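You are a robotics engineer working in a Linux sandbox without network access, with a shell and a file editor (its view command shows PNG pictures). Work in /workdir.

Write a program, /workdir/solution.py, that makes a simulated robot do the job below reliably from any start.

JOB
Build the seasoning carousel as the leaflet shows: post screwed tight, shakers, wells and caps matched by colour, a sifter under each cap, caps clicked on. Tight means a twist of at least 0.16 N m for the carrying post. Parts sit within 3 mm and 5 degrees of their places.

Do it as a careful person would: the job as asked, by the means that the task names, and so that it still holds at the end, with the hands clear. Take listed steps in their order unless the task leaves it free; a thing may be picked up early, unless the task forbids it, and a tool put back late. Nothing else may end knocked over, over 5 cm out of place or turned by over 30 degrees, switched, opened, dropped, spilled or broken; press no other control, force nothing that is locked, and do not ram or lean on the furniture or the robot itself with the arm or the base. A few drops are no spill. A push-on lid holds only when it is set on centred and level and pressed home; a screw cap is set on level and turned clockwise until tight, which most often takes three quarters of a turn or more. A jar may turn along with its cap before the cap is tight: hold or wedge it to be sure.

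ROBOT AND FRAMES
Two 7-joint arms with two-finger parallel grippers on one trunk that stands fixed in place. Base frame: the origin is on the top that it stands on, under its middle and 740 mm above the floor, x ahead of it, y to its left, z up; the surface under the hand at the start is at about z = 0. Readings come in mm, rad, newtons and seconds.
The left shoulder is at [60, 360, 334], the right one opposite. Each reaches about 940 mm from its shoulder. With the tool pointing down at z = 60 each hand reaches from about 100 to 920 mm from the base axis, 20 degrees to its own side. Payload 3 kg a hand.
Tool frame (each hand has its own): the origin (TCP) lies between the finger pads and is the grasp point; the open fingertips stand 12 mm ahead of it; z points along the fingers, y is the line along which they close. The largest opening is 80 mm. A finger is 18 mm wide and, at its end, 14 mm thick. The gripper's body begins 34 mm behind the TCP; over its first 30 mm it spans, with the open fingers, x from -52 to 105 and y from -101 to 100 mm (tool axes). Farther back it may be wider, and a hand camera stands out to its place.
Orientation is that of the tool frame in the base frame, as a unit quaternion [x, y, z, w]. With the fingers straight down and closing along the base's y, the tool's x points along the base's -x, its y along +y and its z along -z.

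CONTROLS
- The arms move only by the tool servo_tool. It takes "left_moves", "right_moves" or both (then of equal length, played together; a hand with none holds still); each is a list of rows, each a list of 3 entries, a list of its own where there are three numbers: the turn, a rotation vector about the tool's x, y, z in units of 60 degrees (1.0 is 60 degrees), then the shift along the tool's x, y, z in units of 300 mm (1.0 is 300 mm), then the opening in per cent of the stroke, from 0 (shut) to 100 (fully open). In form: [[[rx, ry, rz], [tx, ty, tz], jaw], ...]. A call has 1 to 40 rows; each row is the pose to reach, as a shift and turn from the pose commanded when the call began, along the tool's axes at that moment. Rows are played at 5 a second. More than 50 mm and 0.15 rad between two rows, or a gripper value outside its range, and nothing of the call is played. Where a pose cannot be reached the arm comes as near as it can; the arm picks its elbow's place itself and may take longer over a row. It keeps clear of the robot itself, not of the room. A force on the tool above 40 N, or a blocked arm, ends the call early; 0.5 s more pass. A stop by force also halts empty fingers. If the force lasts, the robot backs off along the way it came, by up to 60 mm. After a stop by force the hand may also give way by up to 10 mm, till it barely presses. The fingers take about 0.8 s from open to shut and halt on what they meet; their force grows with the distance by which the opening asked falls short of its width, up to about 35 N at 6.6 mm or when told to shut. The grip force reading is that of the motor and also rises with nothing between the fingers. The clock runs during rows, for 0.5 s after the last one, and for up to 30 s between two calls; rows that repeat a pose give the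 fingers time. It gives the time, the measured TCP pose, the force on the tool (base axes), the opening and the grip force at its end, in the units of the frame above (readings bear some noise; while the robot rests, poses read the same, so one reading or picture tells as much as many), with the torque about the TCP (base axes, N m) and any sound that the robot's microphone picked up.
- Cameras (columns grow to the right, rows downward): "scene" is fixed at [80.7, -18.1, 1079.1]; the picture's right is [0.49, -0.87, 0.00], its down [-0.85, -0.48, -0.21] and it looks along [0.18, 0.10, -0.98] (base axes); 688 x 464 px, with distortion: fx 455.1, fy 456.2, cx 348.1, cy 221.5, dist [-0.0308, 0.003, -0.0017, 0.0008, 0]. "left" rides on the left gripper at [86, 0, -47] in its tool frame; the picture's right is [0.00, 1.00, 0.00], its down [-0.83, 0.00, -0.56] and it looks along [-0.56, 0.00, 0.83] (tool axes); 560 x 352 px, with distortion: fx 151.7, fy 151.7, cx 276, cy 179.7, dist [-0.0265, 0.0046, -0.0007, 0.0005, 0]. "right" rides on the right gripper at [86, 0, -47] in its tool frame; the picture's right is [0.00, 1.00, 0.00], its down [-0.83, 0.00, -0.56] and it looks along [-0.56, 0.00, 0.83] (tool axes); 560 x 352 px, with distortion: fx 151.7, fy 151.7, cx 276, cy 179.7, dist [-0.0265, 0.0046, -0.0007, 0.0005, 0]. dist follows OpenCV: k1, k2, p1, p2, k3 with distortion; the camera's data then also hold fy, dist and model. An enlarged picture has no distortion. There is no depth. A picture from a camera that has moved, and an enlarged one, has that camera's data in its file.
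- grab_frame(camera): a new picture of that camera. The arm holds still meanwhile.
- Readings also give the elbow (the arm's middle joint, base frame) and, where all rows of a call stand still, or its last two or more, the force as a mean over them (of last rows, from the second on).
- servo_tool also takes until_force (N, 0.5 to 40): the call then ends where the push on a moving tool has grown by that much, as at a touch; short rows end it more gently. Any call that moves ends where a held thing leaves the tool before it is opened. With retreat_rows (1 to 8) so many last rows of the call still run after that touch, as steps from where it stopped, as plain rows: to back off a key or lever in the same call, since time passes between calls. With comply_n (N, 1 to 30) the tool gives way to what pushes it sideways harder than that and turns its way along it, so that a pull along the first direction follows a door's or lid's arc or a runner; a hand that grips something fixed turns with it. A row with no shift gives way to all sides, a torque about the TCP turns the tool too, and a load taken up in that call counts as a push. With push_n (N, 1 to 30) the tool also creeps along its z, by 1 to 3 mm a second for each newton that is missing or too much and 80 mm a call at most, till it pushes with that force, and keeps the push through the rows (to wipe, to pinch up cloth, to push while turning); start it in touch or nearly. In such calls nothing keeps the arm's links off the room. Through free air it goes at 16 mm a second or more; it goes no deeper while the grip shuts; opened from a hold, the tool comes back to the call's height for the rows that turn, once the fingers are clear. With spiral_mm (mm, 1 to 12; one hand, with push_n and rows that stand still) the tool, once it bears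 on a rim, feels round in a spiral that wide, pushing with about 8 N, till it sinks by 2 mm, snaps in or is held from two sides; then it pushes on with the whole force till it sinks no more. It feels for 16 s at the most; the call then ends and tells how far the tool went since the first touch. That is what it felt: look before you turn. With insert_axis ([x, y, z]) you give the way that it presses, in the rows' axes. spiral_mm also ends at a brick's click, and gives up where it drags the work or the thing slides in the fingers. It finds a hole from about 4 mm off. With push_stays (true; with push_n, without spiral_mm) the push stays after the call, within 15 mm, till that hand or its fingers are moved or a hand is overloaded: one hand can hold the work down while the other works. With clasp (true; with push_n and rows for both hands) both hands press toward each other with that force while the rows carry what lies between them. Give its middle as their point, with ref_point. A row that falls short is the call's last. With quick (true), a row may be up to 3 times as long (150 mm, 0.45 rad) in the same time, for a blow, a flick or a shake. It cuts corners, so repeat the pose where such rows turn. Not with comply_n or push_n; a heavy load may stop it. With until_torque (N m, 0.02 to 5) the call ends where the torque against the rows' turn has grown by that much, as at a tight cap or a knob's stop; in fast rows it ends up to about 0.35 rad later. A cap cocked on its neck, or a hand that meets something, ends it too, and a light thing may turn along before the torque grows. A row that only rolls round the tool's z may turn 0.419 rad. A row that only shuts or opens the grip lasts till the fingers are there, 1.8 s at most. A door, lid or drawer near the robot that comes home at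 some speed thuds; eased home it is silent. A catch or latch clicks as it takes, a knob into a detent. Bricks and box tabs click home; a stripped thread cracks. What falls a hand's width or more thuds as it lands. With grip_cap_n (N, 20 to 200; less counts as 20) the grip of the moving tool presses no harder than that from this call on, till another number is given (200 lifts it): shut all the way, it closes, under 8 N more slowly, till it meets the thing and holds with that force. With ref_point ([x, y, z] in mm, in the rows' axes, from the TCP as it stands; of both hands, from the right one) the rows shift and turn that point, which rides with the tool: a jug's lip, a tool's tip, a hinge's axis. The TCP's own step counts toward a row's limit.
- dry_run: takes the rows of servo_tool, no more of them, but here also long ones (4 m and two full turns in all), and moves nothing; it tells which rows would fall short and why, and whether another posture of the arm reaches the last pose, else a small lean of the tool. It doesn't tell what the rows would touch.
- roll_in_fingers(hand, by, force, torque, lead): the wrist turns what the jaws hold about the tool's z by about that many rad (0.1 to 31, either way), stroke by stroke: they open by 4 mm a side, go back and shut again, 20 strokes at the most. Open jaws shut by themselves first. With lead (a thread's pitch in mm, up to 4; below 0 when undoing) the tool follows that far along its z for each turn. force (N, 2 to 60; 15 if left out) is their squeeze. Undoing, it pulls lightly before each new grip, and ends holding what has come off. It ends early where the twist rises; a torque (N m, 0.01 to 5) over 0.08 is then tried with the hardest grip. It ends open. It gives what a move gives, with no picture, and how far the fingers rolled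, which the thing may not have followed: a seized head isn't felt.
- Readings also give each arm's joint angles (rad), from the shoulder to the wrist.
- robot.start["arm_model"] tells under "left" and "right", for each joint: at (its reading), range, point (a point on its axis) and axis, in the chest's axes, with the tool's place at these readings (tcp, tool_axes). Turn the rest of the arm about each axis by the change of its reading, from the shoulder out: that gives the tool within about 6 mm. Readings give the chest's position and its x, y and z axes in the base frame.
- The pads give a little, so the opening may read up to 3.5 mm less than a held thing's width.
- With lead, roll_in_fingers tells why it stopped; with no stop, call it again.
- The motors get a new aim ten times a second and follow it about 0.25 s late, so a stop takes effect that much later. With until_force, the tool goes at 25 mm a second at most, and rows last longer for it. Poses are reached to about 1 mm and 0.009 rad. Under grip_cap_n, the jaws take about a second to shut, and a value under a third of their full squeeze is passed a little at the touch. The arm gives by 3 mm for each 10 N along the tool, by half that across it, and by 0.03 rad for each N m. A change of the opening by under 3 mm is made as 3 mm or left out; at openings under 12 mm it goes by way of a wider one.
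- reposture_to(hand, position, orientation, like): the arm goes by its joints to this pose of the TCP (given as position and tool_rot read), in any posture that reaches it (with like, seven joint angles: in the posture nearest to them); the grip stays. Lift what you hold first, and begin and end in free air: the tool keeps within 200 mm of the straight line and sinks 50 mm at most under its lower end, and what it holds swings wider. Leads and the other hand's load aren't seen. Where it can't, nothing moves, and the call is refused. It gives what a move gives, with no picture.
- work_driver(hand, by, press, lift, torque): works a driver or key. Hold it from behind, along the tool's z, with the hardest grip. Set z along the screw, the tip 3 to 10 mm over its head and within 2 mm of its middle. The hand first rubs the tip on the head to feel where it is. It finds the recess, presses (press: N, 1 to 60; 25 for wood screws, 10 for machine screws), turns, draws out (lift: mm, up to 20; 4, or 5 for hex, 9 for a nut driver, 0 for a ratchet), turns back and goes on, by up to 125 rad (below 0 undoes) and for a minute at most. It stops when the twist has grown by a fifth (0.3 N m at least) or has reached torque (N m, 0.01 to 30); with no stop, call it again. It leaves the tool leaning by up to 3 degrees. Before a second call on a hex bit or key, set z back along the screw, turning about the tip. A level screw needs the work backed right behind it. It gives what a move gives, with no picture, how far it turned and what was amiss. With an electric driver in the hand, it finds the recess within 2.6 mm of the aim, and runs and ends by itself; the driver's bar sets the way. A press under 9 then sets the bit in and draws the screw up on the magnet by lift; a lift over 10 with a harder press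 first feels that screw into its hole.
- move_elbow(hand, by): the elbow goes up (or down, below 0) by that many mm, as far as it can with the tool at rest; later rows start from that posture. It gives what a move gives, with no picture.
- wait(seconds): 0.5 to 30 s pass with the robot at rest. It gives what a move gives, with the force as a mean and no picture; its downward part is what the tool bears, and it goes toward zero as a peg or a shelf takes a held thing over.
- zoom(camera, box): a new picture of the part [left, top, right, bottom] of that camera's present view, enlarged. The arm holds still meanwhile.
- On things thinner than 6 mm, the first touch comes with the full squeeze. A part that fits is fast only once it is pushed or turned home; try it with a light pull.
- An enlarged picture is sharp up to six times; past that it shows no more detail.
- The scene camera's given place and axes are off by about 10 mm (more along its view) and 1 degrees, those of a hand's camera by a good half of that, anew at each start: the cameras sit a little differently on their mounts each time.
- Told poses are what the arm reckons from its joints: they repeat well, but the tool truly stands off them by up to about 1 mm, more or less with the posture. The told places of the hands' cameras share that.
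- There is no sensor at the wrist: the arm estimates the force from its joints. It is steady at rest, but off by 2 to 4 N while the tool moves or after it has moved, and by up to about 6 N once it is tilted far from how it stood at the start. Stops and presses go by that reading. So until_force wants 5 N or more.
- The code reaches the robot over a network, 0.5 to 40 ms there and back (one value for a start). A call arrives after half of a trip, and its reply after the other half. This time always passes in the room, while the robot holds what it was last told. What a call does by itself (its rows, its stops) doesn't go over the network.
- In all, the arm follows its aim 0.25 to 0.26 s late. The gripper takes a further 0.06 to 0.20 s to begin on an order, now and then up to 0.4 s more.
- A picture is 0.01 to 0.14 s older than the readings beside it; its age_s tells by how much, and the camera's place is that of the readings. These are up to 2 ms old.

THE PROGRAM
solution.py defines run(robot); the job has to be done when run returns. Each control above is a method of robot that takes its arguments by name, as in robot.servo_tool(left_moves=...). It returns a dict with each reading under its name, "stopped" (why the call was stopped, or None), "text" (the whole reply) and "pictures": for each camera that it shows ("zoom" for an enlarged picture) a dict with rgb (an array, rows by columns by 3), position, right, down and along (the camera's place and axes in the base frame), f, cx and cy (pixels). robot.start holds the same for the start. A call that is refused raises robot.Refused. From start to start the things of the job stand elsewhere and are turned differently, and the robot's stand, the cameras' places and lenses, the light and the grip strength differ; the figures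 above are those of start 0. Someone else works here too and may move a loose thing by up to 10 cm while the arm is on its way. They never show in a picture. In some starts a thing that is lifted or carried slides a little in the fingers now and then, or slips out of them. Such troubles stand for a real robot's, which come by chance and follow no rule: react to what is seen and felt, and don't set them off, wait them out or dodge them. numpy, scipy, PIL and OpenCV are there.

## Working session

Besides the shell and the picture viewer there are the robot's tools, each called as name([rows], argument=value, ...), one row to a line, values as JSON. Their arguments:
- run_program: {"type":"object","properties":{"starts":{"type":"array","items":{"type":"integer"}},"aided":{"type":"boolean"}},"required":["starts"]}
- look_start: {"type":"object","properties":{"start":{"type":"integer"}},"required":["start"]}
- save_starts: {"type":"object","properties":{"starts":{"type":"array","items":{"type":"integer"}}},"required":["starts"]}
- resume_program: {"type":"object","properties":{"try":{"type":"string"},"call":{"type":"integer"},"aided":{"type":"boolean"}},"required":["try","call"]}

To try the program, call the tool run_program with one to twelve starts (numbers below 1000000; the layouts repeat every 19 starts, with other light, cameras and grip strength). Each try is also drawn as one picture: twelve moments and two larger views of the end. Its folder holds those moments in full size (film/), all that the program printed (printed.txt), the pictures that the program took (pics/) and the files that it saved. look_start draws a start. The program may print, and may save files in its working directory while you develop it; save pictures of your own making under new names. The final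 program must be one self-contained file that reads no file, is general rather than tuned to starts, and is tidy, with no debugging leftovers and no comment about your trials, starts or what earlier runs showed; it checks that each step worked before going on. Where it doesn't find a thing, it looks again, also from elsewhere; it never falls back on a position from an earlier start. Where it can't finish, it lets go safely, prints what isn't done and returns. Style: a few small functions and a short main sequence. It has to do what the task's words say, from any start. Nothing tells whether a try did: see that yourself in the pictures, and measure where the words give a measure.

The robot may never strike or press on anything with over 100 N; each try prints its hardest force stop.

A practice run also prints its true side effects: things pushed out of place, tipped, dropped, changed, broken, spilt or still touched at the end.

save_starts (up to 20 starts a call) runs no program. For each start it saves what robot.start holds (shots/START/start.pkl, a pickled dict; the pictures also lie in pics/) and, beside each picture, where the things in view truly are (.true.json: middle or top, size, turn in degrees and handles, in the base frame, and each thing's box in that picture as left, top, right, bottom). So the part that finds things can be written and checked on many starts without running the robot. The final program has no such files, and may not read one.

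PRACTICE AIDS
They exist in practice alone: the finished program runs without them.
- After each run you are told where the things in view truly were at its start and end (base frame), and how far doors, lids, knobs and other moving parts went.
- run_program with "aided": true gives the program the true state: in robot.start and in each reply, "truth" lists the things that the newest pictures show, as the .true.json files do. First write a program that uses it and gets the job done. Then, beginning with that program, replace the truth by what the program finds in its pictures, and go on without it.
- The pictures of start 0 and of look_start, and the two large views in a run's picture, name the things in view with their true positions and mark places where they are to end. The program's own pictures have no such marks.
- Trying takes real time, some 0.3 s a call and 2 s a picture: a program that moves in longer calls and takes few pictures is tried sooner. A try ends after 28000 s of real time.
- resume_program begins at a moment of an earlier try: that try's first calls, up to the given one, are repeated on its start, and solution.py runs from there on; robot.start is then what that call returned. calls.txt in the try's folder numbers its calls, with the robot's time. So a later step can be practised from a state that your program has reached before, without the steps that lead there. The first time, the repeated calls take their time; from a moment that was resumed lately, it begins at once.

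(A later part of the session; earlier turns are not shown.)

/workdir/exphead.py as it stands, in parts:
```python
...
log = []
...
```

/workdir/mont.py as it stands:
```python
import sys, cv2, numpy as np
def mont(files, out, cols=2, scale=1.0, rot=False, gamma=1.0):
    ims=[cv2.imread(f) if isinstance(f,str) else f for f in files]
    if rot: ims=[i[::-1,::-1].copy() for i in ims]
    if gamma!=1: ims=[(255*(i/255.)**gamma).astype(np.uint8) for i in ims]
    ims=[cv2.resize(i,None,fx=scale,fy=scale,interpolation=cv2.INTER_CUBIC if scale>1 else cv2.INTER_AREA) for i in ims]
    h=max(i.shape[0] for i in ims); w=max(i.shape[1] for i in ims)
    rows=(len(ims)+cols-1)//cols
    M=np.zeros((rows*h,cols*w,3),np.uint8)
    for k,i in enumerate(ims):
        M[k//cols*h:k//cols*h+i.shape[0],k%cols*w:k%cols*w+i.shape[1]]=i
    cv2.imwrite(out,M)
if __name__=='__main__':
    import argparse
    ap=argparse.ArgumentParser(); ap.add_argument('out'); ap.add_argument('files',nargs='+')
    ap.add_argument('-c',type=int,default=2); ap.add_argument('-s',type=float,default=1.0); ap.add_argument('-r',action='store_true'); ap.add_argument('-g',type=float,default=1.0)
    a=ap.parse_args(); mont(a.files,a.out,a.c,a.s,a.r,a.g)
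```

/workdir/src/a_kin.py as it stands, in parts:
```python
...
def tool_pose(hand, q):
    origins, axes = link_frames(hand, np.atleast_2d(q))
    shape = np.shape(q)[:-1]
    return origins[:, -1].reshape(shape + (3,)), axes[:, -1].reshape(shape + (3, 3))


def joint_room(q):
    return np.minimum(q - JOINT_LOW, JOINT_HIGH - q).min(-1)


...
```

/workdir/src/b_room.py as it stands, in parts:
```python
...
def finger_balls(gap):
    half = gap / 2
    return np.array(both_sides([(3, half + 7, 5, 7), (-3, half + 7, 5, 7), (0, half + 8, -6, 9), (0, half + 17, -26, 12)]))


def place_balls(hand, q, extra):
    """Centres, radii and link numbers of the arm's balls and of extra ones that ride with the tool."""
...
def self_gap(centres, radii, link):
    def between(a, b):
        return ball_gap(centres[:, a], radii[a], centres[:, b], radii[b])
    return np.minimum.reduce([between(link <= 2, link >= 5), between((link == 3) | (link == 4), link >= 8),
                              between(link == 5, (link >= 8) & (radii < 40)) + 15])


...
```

run_program(starts=[1], aided=true)

```text
start 1: the program ran to its end; ended at 18 s after 7 calls; force stops 0; side effects: none; picture: runs/011_start1/film.png
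truly, at the start (base frame, mm): thrust bearing middle [301.0, -636.0, 5.0], turned -70.0 degrees; turntable middle [380.0, -425.0, 15.0], turned -70.0 degrees; salt shaker middle [406.0, 31.0, 34.0], turned -76.0 degrees; sifter middle [300.0, -86.0, 8.0], turned -66.0 degrees; sugar shaker middle [361.0, 238.0, 34.0], turned -125.0 degrees; sifter middle [178.0, -30.0, 8.0], turned -106.0 degrees; chilli shaker middle [402.0, -73.0, 34.0], turned -110.0 degrees; sifter middle [133.0, 64.0, 8.0], turned -81.0 degrees; pepper shaker middle [286.0, 82.0, 34.0], turned -97.0 degrees; sifter middle [287.0, 151.0, 8.0], turned -94.0 degrees; cumin shaker middle [328.0, 8.0, 34.0], turned -117.0 degrees; sifter middle [152.0, 190.0, 8.0], turned -68.0 degrees; carrying post middle [372.0, -633.0, 54.0], turned -79.0 degrees; shaker cap middle [157.0, -567.0, 11.0], turned -90.0 degrees; shaker cap middle [181.0, -323.0, 11.0], turned -111.0 degrees; shaker cap middle [211.0, -417.0, 11.0], turned -114.0 degrees
truly, at the end (base frame, mm): thrust bearing middle [301.0, -636.0, 5.0], turned -70.0 degrees; turntable middle [380.0, -425.0, 15.0], turned -70.0 degrees; salt shaker middle [406.0, 31.0, 34.0], turned -76.0 degrees; sifter middle [300.0, -86.0, 8.0], turned -66.0 degrees; sugar shaker middle [361.0, 238.0, 34.0], turned -125.0 degrees; sifter middle [178.0, -30.0, 8.0], turned -106.0 degrees; chilli shaker middle [402.0, -73.0, 34.0], turned -110.0 degrees; sifter middle [133.0, 64.0, 8.0], turned -81.0 degrees; pepper shaker middle [286.0, 82.0, 34.0], turned -97.0 degrees; sifter middle [287.0, 151.0, 8.0], turned -94.0 degrees; cumin shaker middle [328.0, 8.0, 34.0], turned -117.0 degrees; sifter middle [152.0, 190.0, 8.0], turned -68.0 degrees; carrying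 post middle [372.0, -633.0, 54.0], turned -79.0 degrees; shaker cap middle [157.0, -567.0, 11.0], turned -90.0 degrees; shaker cap middle [181.0, -323.0, 11.0], turned -111.0 degrees; shaker cap middle [211.0, -417.0, 11.0], turned -114.0 degrees
```

```bash
cd /workdir; R=$(ls -d runs/* | tail -1); cat > tmp/t.py <<EOF
import sys,re,pickle,collections
exec(open('src/a_kin.py').read()+open('src/b_room.py').read())
np.set_printoptions(precision=2,suppress=True,linewidth=170)
L=pickle.load(open('$R/log.pkl','rb'))
print(collections.Counter(str(l[4]) for l in L))
rows=[]
for q0,q,q1,t,s in L:
    line=np.linspace(q0,q,20); c,r,l=place_balls('right',line,finger_balls(80)); g=self_gap(c,r,l)
    P,_=tool_pose('right',line); sink=min(P[0,2],P[-1,2])-P[:,2].min()
    rows.append((q1 is not None,g[0],g[-1],g.min(),sink,np.abs(q-q0).max(),np.abs(q1-q).max() if q1 is not None else np.nan, joint_room(q)))
A=np.array(rows,float)
for lo,hi in [(-10,0),(0,10),(10,15),(15,20),(20,25),(25,30),(30,40),(40,60),(60,200)]:
    m=(A[:,3]>=lo)&(A[:,3]<hi); print(lo,hi,m.sum(),'accepted',A[m,0].mean().round(2),'dev',np.nanpercentile(A[m,6],[50,90,100]) if A[m,0].any() else '')
print(A[(A[:,0]==0)&(A[:,3]>20)][:15])
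EOF
python3 tmp/t.py
```

```text
Counter({'None': 5})
-10 0 0 accepted nan dev 
0 10 0 accepted nan dev 
10 15 1 accepted 1.0 dev [0.07 0.07 0.07]
15 20 0 accepted nan dev 
20 25 3 accepted 1.0 dev [0.01 0.02 0.02]
25 30 0 accepted nan dev 
30 40 1 accepted 1.0 dev [0.04 0.04 0.04]
40 60 0 accepted nan dev 
60 200 0 accepted nan dev 
[]/workdir/tmp/t.py:13: RuntimeWarning: Mean of empty slice.
  m=(A[:,3]>=lo)&(A[:,3]<hi); print(lo,hi,m.sum(),'accepted',A[m,0].mean().round(2),'dev',np.nanpercentile(A[m,6],[50,90,100]) if A[m,0].any() else '')
numpy/_core/_methods.py:144: RuntimeWarning: invalid value encountered in scalar divide
  ret = ret.dtype.type(ret / rcount)
```

```bash
cd /workdir && ls -la && ls src runs tmp | head -100 && wc -l src/*.py exphead.py exp.py mont.py
```

```text
total 76
drwxr-xr-x  8 agent agent  4096 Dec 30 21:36 .
drwxr-xr-x 22 root  root   4096 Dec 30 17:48 ..
-rw-r--r--  1 agent agent  2610 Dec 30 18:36 devlib.py
-rw-r--r--  1 agent agent  1479 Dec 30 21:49 exp.py
-rw-r--r--  1 agent agent  1238 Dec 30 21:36 exphead.py
-rw-r--r--  1 agent agent  2031 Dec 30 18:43 kin0.py
-rw-r--r--  1 agent agent  1053 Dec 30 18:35 mont.py
drwxr-xr-x  2 agent agent  4096 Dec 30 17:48 pics
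drwxr-xr-x 18 agent agent  4096 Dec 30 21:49 runs
drwxr-xr-x 21 agent agent  4096 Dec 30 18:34 shots
-rw-r--r--  1 agent agent 20794 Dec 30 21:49 solution.py
drwxr-xr-x  2 agent agent  4096 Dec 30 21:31 src
drwxr-xr-x  3 agent agent  4096 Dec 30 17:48 start0
drwxr-xr-x  2 agent agent  4096 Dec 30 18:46 tmp
runs:
002_start0
003_start0
004_start0
005_start0
006_start0
007_start0
008_start0
008_start1
009_start0
009_start1
009_start13
009_start3
009_start6
009_start9
010_start1
011_start1

src:
a_kin.py
b_room.py
c_rig.py

tmp:
a.png
b.png
c.png
t.py
  137 src/a_kin.py
   93 src/b_room.py
  178 src/c_rig.py
   19 exphead.py
   27 exp.py
   17 mont.py
  471 total
```

```bash
cd /workdir && cat src/a_kin.py src/b_room.py
```

```text
import itertools
from collections import namedtuple
from dataclasses import dataclass, field

import cv2
import numpy as np
from scipy import ndimage
from scipy.optimize import least_squares
from scipy.spatial.transform import Rotation

# Lengths are in mm; angles are in rad unless they are called degrees.

UP = np.array([0.0, 0.0, 1.0])
HANDS = ("left", "right")
OTHER = {"left": "right", "right": "left"}


class Trouble(Exception):
    """A step that did not work."""


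def turn(axis, angle):
    """Rotation matrices about the x, y or z axis (0, 1, 2)."""
    angle = np.asarray(angle, float)
    i, j = (axis + 1) % 3, (axis + 2) % 3
    m = np.zeros(angle.shape + (3, 3))
    m[..., axis, axis] = 1
    m[..., i, i] = m[..., j, j] = np.cos(angle)
    m[..., j, i] = np.sin(angle)
    m[..., i, j] = -np.sin(angle)
    return m


def tool_axes(yaw, lean):
    """Fingers down, camera toward yaw; a positive lean raises the camera (degrees)."""
    down = np.diag([1.0, -1.0, -1.0])
    return turn(2, np.radians(yaw)) @ turn(1, -np.radians(lean)) @ down


def wrap(angle):
    return (angle + np.pi) % (2 * np.pi) - np.pi


def norm(v):
    return np.linalg.norm(v, axis=-1)


# ---------------------------------------------------------------- kinematics

QUARTER = np.pi / 2
LINKS = [(0, 334, 0), (0, 0, -QUARTER), (0, 316, QUARTER), (82.5, 0, QUARTER),
         (-82.5, 384, -QUARTER), (0, 0, QUARTER), (88, 0, QUARTER)]
TOOL_LENGTH, TOOL_TWIST = 207.0, 0.75 * np.pi
JOINT_SIGN = np.array([1, 1, 1, -1, 1, -1, 1])
JOINT_ZERO = np.array([0, 0, 0, 0, 0, np.pi, np.pi / 4])
JOINT_LOW = np.array([-2.862, -1.727, -2.862, 0.105, -2.862, -0.575, -3.647])
JOINT_HIGH = np.array([2.862, 1.727, 2.862, 3.036, 2.862, 3.124, 2.076])
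ARM_FOOT = np.array([60.0, -360.0, 0.0])
MIRROR = {"right": np.array([1.0, 1.0, 1.0]), "left": np.array([1.0, -1.0, 1.0])}


def link_frames(hand, q):
    """Origins and axes of the foot, the seven links and the tool, for postures q (n by 7)."""
    angles = q * JOINT_SIGN + JOINT_ZERO
    p = np.tile(ARM_FOOT, (len(q), 1))
    r = np.tile(np.eye(3), (len(q), 1, 1))
    origins, axes = [p], [r]
    for k, (across, along, twist) in enumerate(LINKS):
        r = r @ turn(0, twist)
        p = p + r @ np.array([across, 0, along])
        r = r @ turn(2, angles[:, k])
        origins.append(p)
        axes.append(r)
    origins.append(p + TOOL_LENGTH * r[:, :, 2])
    axes.append(r @ turn(2, TOOL_TWIST) * MIRROR[hand])
    return np.stack(origins, 1) * MIRROR[hand], np.stack(axes, 1) * MIRROR[hand][:, None]


def tool_pose(hand, q):
    origins, axes = link_frames(hand, np.atleast_2d(q))
    shape = np.shape(q)[:-1]
    return origins[:, -1].reshape(shape + (3,)), axes[:, -1].reshape(shape + (3, 3))


def joint_room(q):
    return np.minimum(q - JOINT_LOW, JOINT_HIGH - q).min(-1)


def postures(hand, points, axes, samples=48):
    """Postures that reach the tool poses, and for each the index of its pose."""
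    m = MIRROR[hand]
    index = np.repeat(np.arange(len(points)), samples)
    last = np.tile(np.linspace(JOINT_LOW[6], JOINT_HIGH[6], samples + 2)[1:-1], len(points))
    r7 = (m[:, None] * axes * m)[index] @ turn(2, -TOOL_TWIST)
    r6 = r7 @ turn(2, -last - JOINT_ZERO[6]) @ turn(0, -QUARTER)
    wrist = (points * m)[index] - TOOL_LENGTH * r7[:, :, 2] - LINKS[6][0] * r6[:, :, 0]
    back = ARM_FOOT + LINKS[0][1] * UP - wrist
    upper, fore = complex(-LINKS[3][0], -LINKS[2][1]), complex(*LINKS[4][:2])
    back6 = np.einsum("nij,ni->nj", r6, back)
    found = []
    with np.errstate(invalid="ignore"):
        span = (abs(upper) ** 2 + abs(fore) ** 2 - norm(back) ** 2) / (2 * abs(upper * fore))
        a4 = np.arccos(span) + np.angle(upper) - np.angle(fore)
        back4 = upper * np.exp(-1j * a4) - fore
        rise = np.arcsin(back4.imag / norm(back6[:, :2]))
        for a6 in np.array([rise, np.pi - rise]) - np.arctan2(back6[:, 1], back6[:, 0]):
            r5 = r6 @ turn(2, -a6) @ turn(0, -QUARTER)
            back5 = np.einsum("nij,ni->nj", r5, back) / back4.real[:, None]
            a5 = np.arctan2(-back5[:, 1], back5[:, 0])
            r3 = r5 @ turn(2, -a5) @ turn(0, QUARTER) @ turn(2, -a4) @ turn(0, -QUARTER)
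            for s in (1, -1):
                found.append(np.stack([
                    np.arctan2(s * r3[:, 1, 2], s * r3[:, 0, 2]), s * np.arccos(r3[:, 2, 2]),
                    np.arctan2(s * r3[:, 2, 1], -s * r3[:, 2, 0]), -wrap(a4), a5,
                    wrap(np.pi - a6 - 1) + 1, last], 1))
        q = np.concatenate(found)
        valid = joint_room(q) > 0
    return q[valid], np.tile(index, 4)[valid]


def follow(hand, q, points, axes, steps=4):
    """Postures passed when the tool goes straight to a pose with the least joint motion."""
    p0, r0 = tool_pose(hand, q)
    swing = Rotation.from_matrix(axes @ r0.swapaxes(-1, -2)).as_rotvec()
    passed = []
    for share in np.arange(1, steps + 1) / steps:
        p, r = p0 + share * (points - p0), Rotation.from_rotvec(share * swing).as_matrix() @ r0
        for _ in range(2):
            origins, frames = link_frames(hand, q)
            spin = frames[:, 1:8, :, 2] * JOINT_SIGN[:, None] * MIRROR[hand][1]
            jacobian = np.concatenate([np.cross(spin, origins[:, 8:] - origins[:, 1:8]) / 300, spin], 2)
            twist = Rotation.from_matrix(r @ frames[:, 8].swapaxes(1, 2)).as_rotvec()
            error = np.concatenate([(p - origins[:, 8]) / 300, twist], 1)
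            gram = jacobian.swapaxes(1, 2) @ jacobian + 1e-3 * np.eye(6)
            q = q + (jacobian @ np.linalg.solve(gram, error[..., None]))[..., 0]
        passed.append(q)
    return np.stack(passed, 1)


# ---------------------------------------------------------------- clearance

def row_of(a, b, count, radius):
    return [(*p, radius) for p in np.linspace(a, b, count)]


def both_sides(balls):
    return balls + [(x, -y, z, r) for x, y, z, r in balls]


# The robot as balls (x, y, z, radius) in the frames of its links; 8 is the tool.
ARM_BALLS = {
    0: row_of((0, 0, 10), (0, 0, 120), 4, 66) + both_sides([(-45, 30, 15, 60), (-100, 30, 25, 60)]) + [(-60, 0, 75, 62)],
    1: row_of((0, 0, -170), (0, 0, -120), 2, 57) + [(0, -35, -60, 57)] + row_of((0, -25, 0), (0, -75, 0), 2, 58),
    2: row_of((0, 0, 25), (0, 0, 75), 2, 58) + [(0, -60, 35, 57)] + row_of((0, -120, 0), (0, -170, 0), 2, 57),
    3: [(0, 0, -95, 57), (35, 25, -50, 55)] + row_of((82, 25, 0), (82, 62, 0), 2, 55),
    4: row_of((0, 0, 25), (0, 0, 62), 2, 55) + [(-45, 50, 25, 55), (-82, 95, 0, 57)],
    5: [(0, 0, -225, 56), (0, 35, -180, 48)] + row_of((0, 70, -135), (0, 88, -50), 3, 36) + [(0, 35, 0, 50), (0, 82, 0, 50)],
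    6: [(0, 0, 5, 50), (45, 5, 0, 46)] + row_of((88, -15, 0), (88, 38, 0), 2, 47),
    8: [(0, 0, -135, 47)] + both_sides([(0, 62, -130, 28)] + row_of((0, 12, -88), (0, 78, -88), 4, 27)
                                      + row_of((0, 11, -60), (0, 80, -60), 4, 24)
                                      + row_of((11, 7, -44), (11, 92, -44), 6, 9)
                                      + row_of((-11, 7, -44), (-11, 92, -44), 6, 9) + [(-46, 10, -53, 8)])
    + [(-40, 0, -70, 20), (90, 0, -69, 23), (55, 0, -86, 14)],
}
BALL_LINK = np.array([k for k, balls in ARM_BALLS.items() for _ in balls])
BALLS = np.array([b for balls in ARM_BALLS.values() for b in balls], float)
MAST = np.array([(-5, 0, 25, -50, 1200), (0, 0, 72, -50, 140)], float)
LEAFLET_SLOPE, LEAFLET_HEIGHT = np.radians(62), 285.0


def finger_balls(gap):
    half = gap / 2
    return np.array(both_sides([(3, half + 7, 5, 7), (-3, half + 7, 5, 7), (0, half + 8, -6, 9), (0, half + 17, -26, 12)]))


def place_balls(hand, q, extra):
    """Centres, radii and link numbers of the arm's balls and of extra ones that ride with the tool."""
    balls = np.concatenate([BALLS, extra])
    link = np.concatenate([BALL_LINK, np.full(len(extra), 9)])
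    origins, axes = link_frames(hand, q)
    centres = np.concatenate([origins[:, min(k, 8), None] + balls[link == k, :3] @ axes[:, min(k, 8)].swapaxes(1, 2)
                              for k in np.unique(link)], 1)
    return centres, balls[:, 3], link


def ball_gap(a, radii_a, b, radii_b):
    square = (a * a).sum(-1)[..., :, None] + (b * b).sum(-1)[..., None, :] - 2 * a @ b.swapaxes(-1, -2)
    return (np.sqrt(np.maximum(square, 0)) - radii_a[:, None] - radii_b).min((-1, -2))


def cylinder_gap(centres, radii, cylinders):
    """Least gap to upright cylinders (x, y, radius, bottom, top)."""
    gap = np.full(len(centres), 1000.0)
    for x, y, radius, bottom, top in cylinders:
        side = np.hypot(centres[..., 0] - x, centres[..., 1] - y) - radius
        end = np.maximum(bottom - centres[..., 2], centres[..., 2] - top)
        gap = np.minimum(gap, (np.hypot(np.maximum(side, 0), np.maximum(end, 0)) - radii).min(1))
    return gap


def self_gap(centres, radii, link):
    def between(a, b):
        return ball_gap(centres[:, a], radii[a], centres[:, b], radii[b])
    return np.minimum.reduce([between(link <= 2, link >= 5), between((link == 3) | (link == 4), link >= 8),
                              between(link == 5, (link >= 8) & (radii < 40)) + 15])


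@dataclass
class Room:
    """What stands round the robot; until it is seen, the table is taken to end at the right arm's foot."""
    right: float = -430.0
    left: float = 430.0
    front: float = 760.0
    leaflet: tuple = (430.0, -450.0, 450.0)
    parts: list = field(default_factory=list)

    def fixed_gap(self, centres, radii):
        """Gap to the walls, the curtain, the camera mast and the leaflet."""
        x, y, z = np.moveaxis(centres, -1, 0)
        wall = y - (self.right - 85)
        curtain = np.hypot(np.maximum(y - (self.right - 40), 0), np.maximum(230 - x, 0))
        edge, first, last = self.leaflet
        face = np.maximum(z * np.cos(LEAFLET_SLOPE) - (x - edge) * np.sin(LEAFLET_SLOPE), z - LEAFLET_HEIGHT)
        leaflet = np.hypot(np.maximum(face, 0), np.maximum(np.maximum(first - y, y - last), 0))
        gap = np.minimum.reduce([wall - 20, curtain - 20, self.front - x, leaflet - 5, 1000 - z])
        return np.minimum((gap - radii).min(1), cylinder_gap(centres, radii, MAST) - 10)

    def part_gap(self, centres, radii, skip=()):
        solids = [solid for part in self.parts if part not in skip for solid in part.solids()]
        return cylinder_gap(centres, radii, solids)
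```

```bash
cd /workdir && cat src/c_rig.py exphead.py mont.py; cat exp.py
```

```text
# ---------------------------------------------------------------- the robot

FULL_GAP = 80.0
PARKED = np.array([0.1, -1.0, 0.0, 2.2, 0.0, 1.9, 0.0])
NO_LOAD = np.zeros((0, 4))


class Rig:
    """The robot with its last readings, its loads and its picture of the room."""

    def __init__(self, robot):
        self.robot, self.read, self.room = robot, dict(robot.start), Room()
        self.jaw = {hand: FULL_GAP for hand in HANDS}
        self.load = {hand: NO_LOAD for hand in HANDS}
        self.mount = {hand: np.zeros(6) for hand in HANDS}
        self.random = np.random.default_rng(0)

    def call(self, control, **arguments):
        try:
            reply = getattr(self.robot, control)(**arguments)
        except self.robot.Refused as refusal:
            raise Trouble(f"{control} was refused: {refusal}") from None
        self.read.update(reply)
        return reply

    def joints(self, hand):
        return np.array(self.read[hand + "_joint angles"])

    def width(self, hand):
        return self.read[hand + "_width"]

    def point(self, hand):
        return np.array(self.read[hand + "_position"])

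    def axes(self, hand):
        return Rotation.from_quat(self.read[hand + "_tool_rot"]).as_matrix()

    def rows(self, hand, point, axes=None, step=25.0, rest=0):
        """Rows for a straight move of the tool."""
        now = self.axes(hand)
        shift = now.T @ (point - self.point(hand))
        swing = np.zeros(3) if axes is None else Rotation.from_matrix(now.T @ axes).as_rotvec()
        count = int(np.clip(np.ceil(max(norm(shift) / step, norm(swing) / 0.1)), 1, 40 - rest))
        shares = [*np.arange(1, count + 1) / count, *[1.0] * rest]
        opening = 100 * self.jaw[hand] / FULL_GAP
        return [[(s * swing * 3 / np.pi).tolist(), (s * shift / 300).tolist(), opening] for s in shares]

    def glide(self, hand, point, axes=None, step=25.0, rest=0, **options):
        return self.call("servo_tool", **{hand + "_moves": self.rows(hand, point, axes, step, rest)}, **options)

    def can_glide(self, hand, point, axes=None):
        reply = self.call("dry_run", **{hand + "_moves": self.rows(hand, point, axes, 10.0)})
        return "fall short" not in reply["text"]

    def set_jaw(self, hand, gap, **options):
        self.jaw[hand] = gap
        return self.glide(hand, self.point(hand), rest=2, **options)

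    def gaps(self, hand, q, gap=None, load=None, skip=()):
        """For postures q: the room left round the arm itself, and the gap to the parts and the table."""
        gap = self.width(hand) if gap is None else gap
        extra = np.concatenate([finger_balls(gap), self.load[hand] if load is None else load])
        centres, radii, link = place_balls(hand, q, extra)
        other, other_radii, _ = place_balls(OTHER[hand], self.joints(OTHER[hand])[None], finger_balls(FULL_GAP))
        moving, body = link >= 3, np.arange(len(link)) < len(BALLS)
        arm = np.minimum.reduce([
            self_gap(centres, radii, link) - 14, 400 * (joint_room(q) - 0.03),
            ball_gap(centres[:, moving], radii[moving], other[0], other_radii) - 20,
            self.room.fixed_gap(centres[:, moving], radii[moving])])
        table = (centres[:, moving & body, 2] - radii[moving & body]).min(1)
        return arm, np.minimum(table, self.room.part_gap(centres[:, link >= 5], radii[link >= 5], skip))


# ---------------------------------------------------------------- travel

def joint_distance(a, b):
    return norm((a - b) * [1, 1, 0.8, 0.8, 0.5, 0.5, 0.3])


def joint_line(a, b, step):
    return np.linspace(a, b, int(np.abs(b - a).max() / step) + 2)


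def way_test(rig, hand, ends, tilt):
    """A test of postures on the way; it asks no more room than the two ends have."""
    def lowest(q):
        centres, radii, link = place_balls(hand, q, np.concatenate([finger_balls(FULL_GAP), rig.load[hand]]))
        return (centres[:, link == 9, 2] - radii[link == 9]).min(1)

    arm, parts = rig.gaps(hand, ends)
    need = min(arm.min() - 3, 4), min(parts.min() - 3, 18), min(lowest(ends).min() - 3, 30)
    upright = tool_pose(hand, ends[0])[1][2]

    def passes(q):
        arm, parts = rig.gaps(hand, q)
        level = tool_pose(hand, q)[1][:, 2] @ upright >= np.cos(np.radians(tilt))
        return (arm > need[0]) & (parts > need[1]) & (lowest(q) > need[2]) & level
    return passes


def via_postures(rig, hand, ends, count=160):
    """Postures above and between the two ends, with the tool leaning as at either."""
    points, axes = tool_pose(hand, ends)
    share = rig.random.uniform(-0.2, 1.2, (count, 1)).clip(0, 1)
    points = points[0] + share * (points[1] - points[0]) + rig.random.normal([40, 0, 90], [70, 70, 70], (count, 3))
    axes = turn(2, rig.random.normal(0, 1.2, count)) @ axes[(share[:, 0] > 0.5).astype(int)]
    q = postures(hand, points, axes, 24)[0]
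    mixed = ends[0] + rig.random.uniform(0, 1, (count, 7)) * (ends[1] - ends[0]) + rig.random.normal(0, 0.25, (count, 7))
    return np.concatenate([q, mixed])


def plan_way(rig, hand, start, goal, tilt=180.0):
    """Corner postures of a clear way by the joints, or None."""
    ends = np.array([start, goal])
    passes = way_test(rig, hand, ends, tilt)

    def clear(a, b):
        line = joint_line(a, b, 0.04)
        return passes(line[3::6]).all() and passes(line).all() if len(line) > 4 else passes(line).all()

    if clear(start, goal):
        return [start, goal]
    vias = via_postures(rig, hand, ends)
    vias = vias[np.argsort(joint_distance(start, vias) + joint_distance(vias, goal))]
    vias = np.concatenate([vias[:300], rig.random.permutation(vias[300:])[:300]])
    trees = [[start]], [[goal]]
    for via in vias[passes(vias)][:120]:
        joined = []
        for tree in trees:
            nearest = sorted(tree, key=lambda way: joint_distance(way[-1], via) + 0.5 * len(way))
            way = next((way for way in nearest[:2] if clear(way[-1], via)), None)
            if way:
                tree.append(way + [via])
                joined.append(way)
        if len(joined) == 2:
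            return joined[0] + [via] + joined[1][::-1]
    return None


def drive(rig, hand, way):
    """Plays a planned way in short joint moves."""
    for a, b in zip(way, way[1:]):
        for q in joint_line(a, b, 0.9)[1:]:
            point, axes = tool_pose(hand, q)
            reply = rig.call("reposture_to", hand=hand, position=point.tolist(), like=q.tolist(),
                             orientation=Rotation.from_matrix(axes).as_quat().tolist())
            if reply["stopped"]:
                raise Trouble(f"the {hand} arm stopped on its way: {reply['stopped']}")


def travel(rig, hand, goals, tilt=180.0):
    """Goes to the first of the postures that a clear way leads to."""
    for goal in goals:
        way = plan_way(rig, hand, rig.joints(hand), goal, tilt)
        if way:
            drive(rig, hand, way)
            return goal
    raise Trouble(f"no clear way for the {hand} arm")


def park(rig, hand):
    if np.abs(rig.joints(hand) - PARKED).max() > 0.25:
        travel(rig, hand, [PARKED] * 4)


def go_to_any(rig, hand, points, axes, cost=0.0):
    """Takes the empty hand to whichever of the poses is roomy and near."""
    park(rig, OTHER[hand])
    q, index = postures(hand, points, axes)
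    cost = np.broadcast_to(cost, len(points))[index] + joint_distance(rig.joints(hand), q)
    order = np.argsort(cost)[:1500]
    if len(order):
        arm, parts = rig.gaps(hand, q[order])
        cost = cost[order] - 0.04 * np.minimum(arm, 30)
        order = order[np.argsort(np.where((arm > 2) & (parts > 20), cost, np.inf))[:((arm > 2) & (parts > 20)).sum()]]
    travel(rig, hand, q[order[:40:8]])
import pickle, time
np.set_printoptions(precision=2, suppress=True, linewidth=160)
CAMERA_AT = np.array([86., 0, -47])
CAMERA_AXES = np.array([[0, 1, 0], [-.827, 0, -.562], [-.562, 0, .827]])
class P:
    def __init__(s, t): s.t = t
    def solids(s): return [(*s.t['centre'][:2], s.t['size'][0] / 2, 0, s.t['size'][2])]
log = []
def shot(rig, tag, hand, at, half, what=None):
    R = rig.axes(hand); v = CAMERA_AXES @ (R.T @ (at - rig.point(hand)) - CAMERA_AT)
    u = np.array([276, 179.7]) + 151.7 * v[:2] / v[2]; k = half * 151.7 / v[2] * norm(v) / v[2]
    box = [max(0, u[0] - 1.6 * k), max(0, u[1] - k), min(560, u[0] + 1.6 * k), min(352, u[1] + k)]
    pic = rig.robot.zoom(camera=hand, box=[int(b) for b in box])['pictures']['zoom']
    log.append(dict(tag=tag, hand=hand, pic=pic, what=what, read={k: v for k, v in rig.read.items() if k.startswith(('left_', 'right_'))}))
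    pickle.dump(log, open('log.pkl', 'wb'))
def extra(r):
    return [l for l in r['text'].split('\n') if not l.startswith(('left', 'right', 'time_s', 'chest'))]
def say(rig, tag, h, r):
    print(tag, rig.point(h), 'F', rig.read[h + '_ft_force'], 'T', rig.read[h + '_ft_torque'], 'w', rig.width(h), rig.read[h + '_gripper_force'], r['stopped'], extra(r))
import sys, cv2, numpy as np
def mont(files, out, cols=2, scale=1.0, rot=False, gamma=1.0):
    ims=[cv2.imread(f) if isinstance(f,str) else f for f in files]
    if rot: ims=[i[::-1,::-1].copy() for i in ims]
    if gamma!=1: ims=[(255*(i/255.)**gamma).astype(np.uint8) for i in ims]
    ims=[cv2.resize(i,None,fx=scale,fy=scale,interpolation=cv2.INTER_CUBIC if scale>1 else cv2.INTER_AREA) for i in ims]
    h=max(i.shape[0] for i in ims); w=max(i.shape[1] for i in ims)
    rows=(len(ims)+cols-1)//cols
    M=np.zeros((rows*h,cols*w,3),np.uint8)
    for k,i in enumerate(ims):
        M[k//cols*h:k//cols*h+i.shape[0],k%cols*w:k%cols*w+i.shape[1]]=i
    cv2.imwrite(out,M)
if __name__=='__main__':
    import argparse
    ap=argparse.ArgumentParser(); ap.add_argument('out'); ap.add_argument('files',nargs='+')
    ap.add_argument('-c',type=int,default=2); ap.add_argument('-s',type=float,default=1.0); ap.add_argument('-r',action='store_true'); ap.add_argument('-g',type=float,default=1.0)
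    a=ap.parse_args(); mont(a.files,a.out,a.c,a.s,a.r,a.g)
def run(robot):
    rig = Rig(robot); foot = -210; out = []
    rig.room.right = foot - 622; rig.room.leaflet = (480, foot - 220, foot + 260)
    h = 'right'; park(rig, 'left'); rng = np.random.default_rng(3)
    def safe(Q):
        c, r, l = place_balls(h, Q, finger_balls(80)); m = l >= 3
        return (rig.room.fixed_gap(c[:, m], r[m]) > 15) & ((c[:, m, 2] - r[m]).min(1) > 135) & (joint_room(Q) > .03), self_gap(c, r, l)
    for it in range(700):
        q0 = rig.joints(h)
        n = 150
        az = rng.uniform(-1.3, 1.3, n); rad = rng.uniform(130, 300, n)
        Pt = np.c_[60 + rad * np.cos(az), -360 + rad * np.sin(az), rng.uniform(150, 230, n)]
        Q, i = postures(h, Pt, tool_axes(rng.uniform(0, 360, n), rng.uniform(-20, 60, n)), 24)
        Q = Q[np.argsort(np.abs(Q - q0).max(1))[:200]]; Q = Q[rng.permutation(len(Q))]
        ok, g = safe(Q); Q = Q[ok & (g > -5)]
        for q in Q[:40]:
            ok, g = safe(np.linspace(q0, q, 20))
            if ok.all() and g.min() > -8: break
        else: continue
        p, r = tool_pose(h, q)
        try:
            res = rig.call('reposture_to', hand=h, position=p.tolist(), like=q.tolist(), orientation=Rotation.from_matrix(r).as_quat().tolist())
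            out.append((q0, q, rig.joints(h), res['time_s'], res['stopped']))
            if res['stopped']: print(res['stopped'])
        except Trouble as e:
            out.append((q0, q, None, None, str(e)))
    pickle.dump(out, open('log.pkl', 'wb'))
```

View /workdir/start0/pics/000_scene.png

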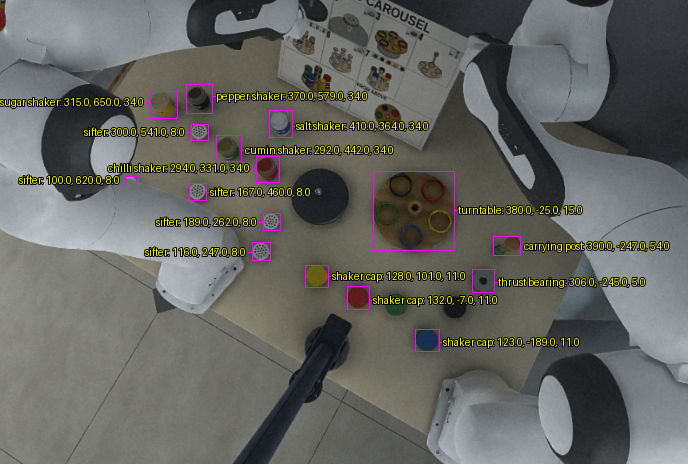

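```bash
cd /workdir && cat > tmp/t.py <<'E'
import pickle, numpy as np, cv2, sys
sys.path.insert(0,'.')
from mont import mont
log,truth=pickle.load(open('runs/009_start0/log.pkl','rb'))
print([(i,l['tag'],l['hand'], l['what']['name'] if l['what'] else None) for i,l in enumerate(log)])
print(truth[0])
for t in truth: print(t['name'], t['centre'], t['size'])
mont([l['pic']['rgb'][...,::-1] for l in log if l['tag']=='survey'],'tmp/a.png',2)
mont([l['pic']['rgb'][...,::-1] for l in log if l['tag']=='hover'],'tmp/b.png',4,0.6)
print({k:v for k,v in log[3]['pic'].items() if k!='rgb'})
E
python tmp/t.py
```

```text
[(0, 'wide', 'left', None), (1, 'survey', 'left', None), (2, 'wide', 'left', None), (3, 'survey', 'left', None), (4, 'wide', 'left', None), (5, 'survey', 'left', None), (6, 'calib', 'left', None), (7, 'calib', 'left', None), (8, 'calib', 'left', None), (9, 'calib', 'left', None), (10, 'calib', 'left', None), (11, 'calib', 'left', None), (12, 'hover', 'left', 'salt shaker'), (13, 'hover', 'left', 'sugar shaker'), (14, 'hover', 'left', 'sifter'), (15, 'hover', 'left', 'chilli shaker'), (16, 'hover', 'left', 'sifter'), (17, 'hover', 'left', 'pepper shaker'), (18, 'hover', 'left', 'sifter'), (19, 'hover', 'left', 'cumin shaker'), (20, 'hover', 'left', 'sifter'), (21, 'hover', 'left', 'shaker cap'), (22, 'wide', 'right', None), (23, 'survey', 'right', None), (24, 'calib', 'right', None), (25, 'calib', 'right', None), (26, 'calib', 'right', None), (27, 'calib', 'right', None), (28, 'calib', 'right', None), (29, 'calib', 'right', None), (30, 'hover', 'right', 'thrust bearing'), (31, 'hover', 'right', 'turntable'), (32, 'hover', 'right', 'carrying post'), (33, 'hover', 'right', 'shaker cap'), (34, 'hover', 'right', 'shaker cap')]
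{'name': 'thrust bearing', 'centre': [306.0, -245.0, 5.0], 'size': [52.0, 52.0, 9.0], 'yaw': -78.0, 'tilt': 0, 'foot_top_z': [0.0, 9.0]}
thrust bearing [306.0, -245.0, 5.0] [52.0, 52.0, 9.0]
turntable [380.0, -25.0, 15.0] [196.0, 196.0, 30.0]
salt shaker [410.0, 364.0, 34.0] [46.0, 46.0, 68.0]
sifter [116.0, 247.0, 8.0] [41.0, 41.0, 15.0]
sugar shaker [315.0, 650.0, 34.0] [46.0, 46.0, 68.0]
sifter [189.0, 262.0, 8.0] [41.0, 41.0, 15.0]
chilli shaker [294.0, 331.0, 34.0] [46.0, 46.0, 68.0]
sifter [167.0, 460.0, 8.0] [41.0, 41.0, 15.0]
pepper shaker [370.0, 579.0, 34.0] [46.0, 46.0, 68.0]
sifter [300.0, 541.0, 8.0] [41.0, 41.0, 15.0]
cumin shaker [292.0, 442.0, 34.0] [46.0, 46.0, 68.0]
sifter [100.0, 620.0, 8.0] [41.0, 41.0, 15.0]
carrying post [390.0, -247.0, 54.0] [32.0, 32.0, 108.0]
shaker cap [123.0, -189.0, 11.0] [50.0, 50.0, 23.0]
shaker cap [128.0, 101.0, 11.0] [50.0, 50.0, 23.0]
shaker cap [132.0, -7.0, 11.0] [50.0, 50.0, 23.0]
{'position': array([331.9, 329.3, 430.3]), 'right': array([0.0027, 1.    , 0.0018]), 'down': array([ 1.    , -0.0027,  0.0035]), 'along': array([ 0.0035,  0.0018, -1.    ]), 'f': 250.5, 'cx': 280.5, 'cy': 183.3, 'age_s': 0.046}
```

View /workdir/tmp/a.png

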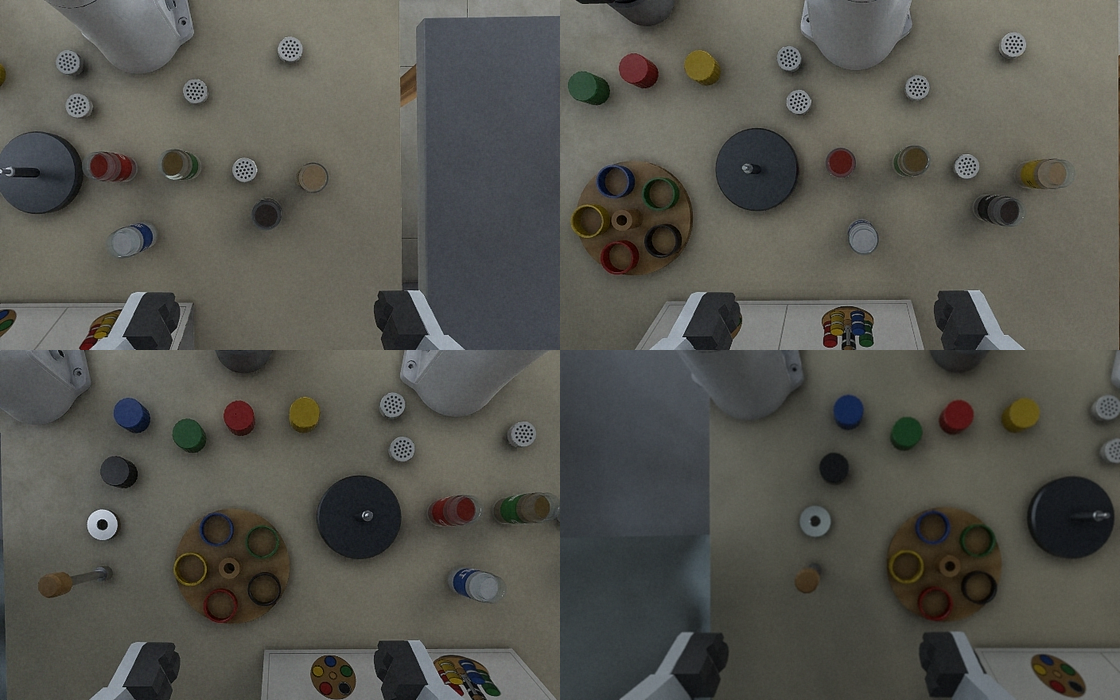

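View /workdir/tmp/b.png

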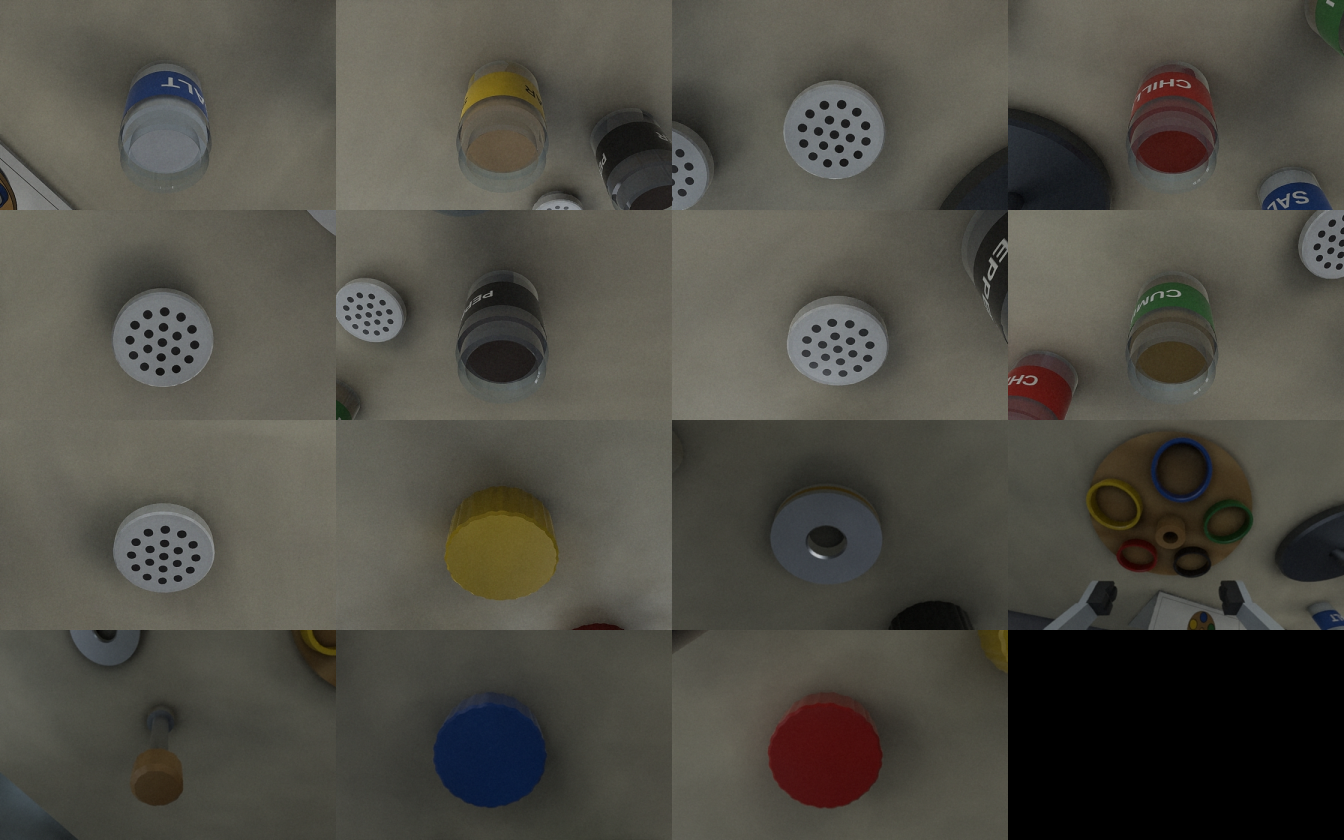

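```bash
cd /workdir && cat > tmp/t.py <<'E'
import pickle, numpy as np, cv2, sys
sys.path.insert(0,'.')
from mont import mont
ims=[]
for s in (1,3,6,9,13):
    log,truth=pickle.load(open(f'runs/009_start{s}/log.pkl','rb'))
    ims+=[l['pic']['rgb'][...,::-1] for l in log if l['tag']=='survey']
mont(ims,'tmp/a.png',4,0.7)
log=pickle.load(open('runs/010_start1/log.pkl','rb'))
print([l['tag'] for l in log])
mont([l['pic']['rgb'][...,::-1] for l in log],'tmp/b.png',3,0.8)
E
python tmp/t.py
```

```text
['foot_side', 'foot_side2', 'bearing_pre', 'bearing_held', 'bearing_side', 'bearing_under', 'post_pre', 'post_held', 'post_side', 'post_under', 'cap_pre', 'cap_held']
```

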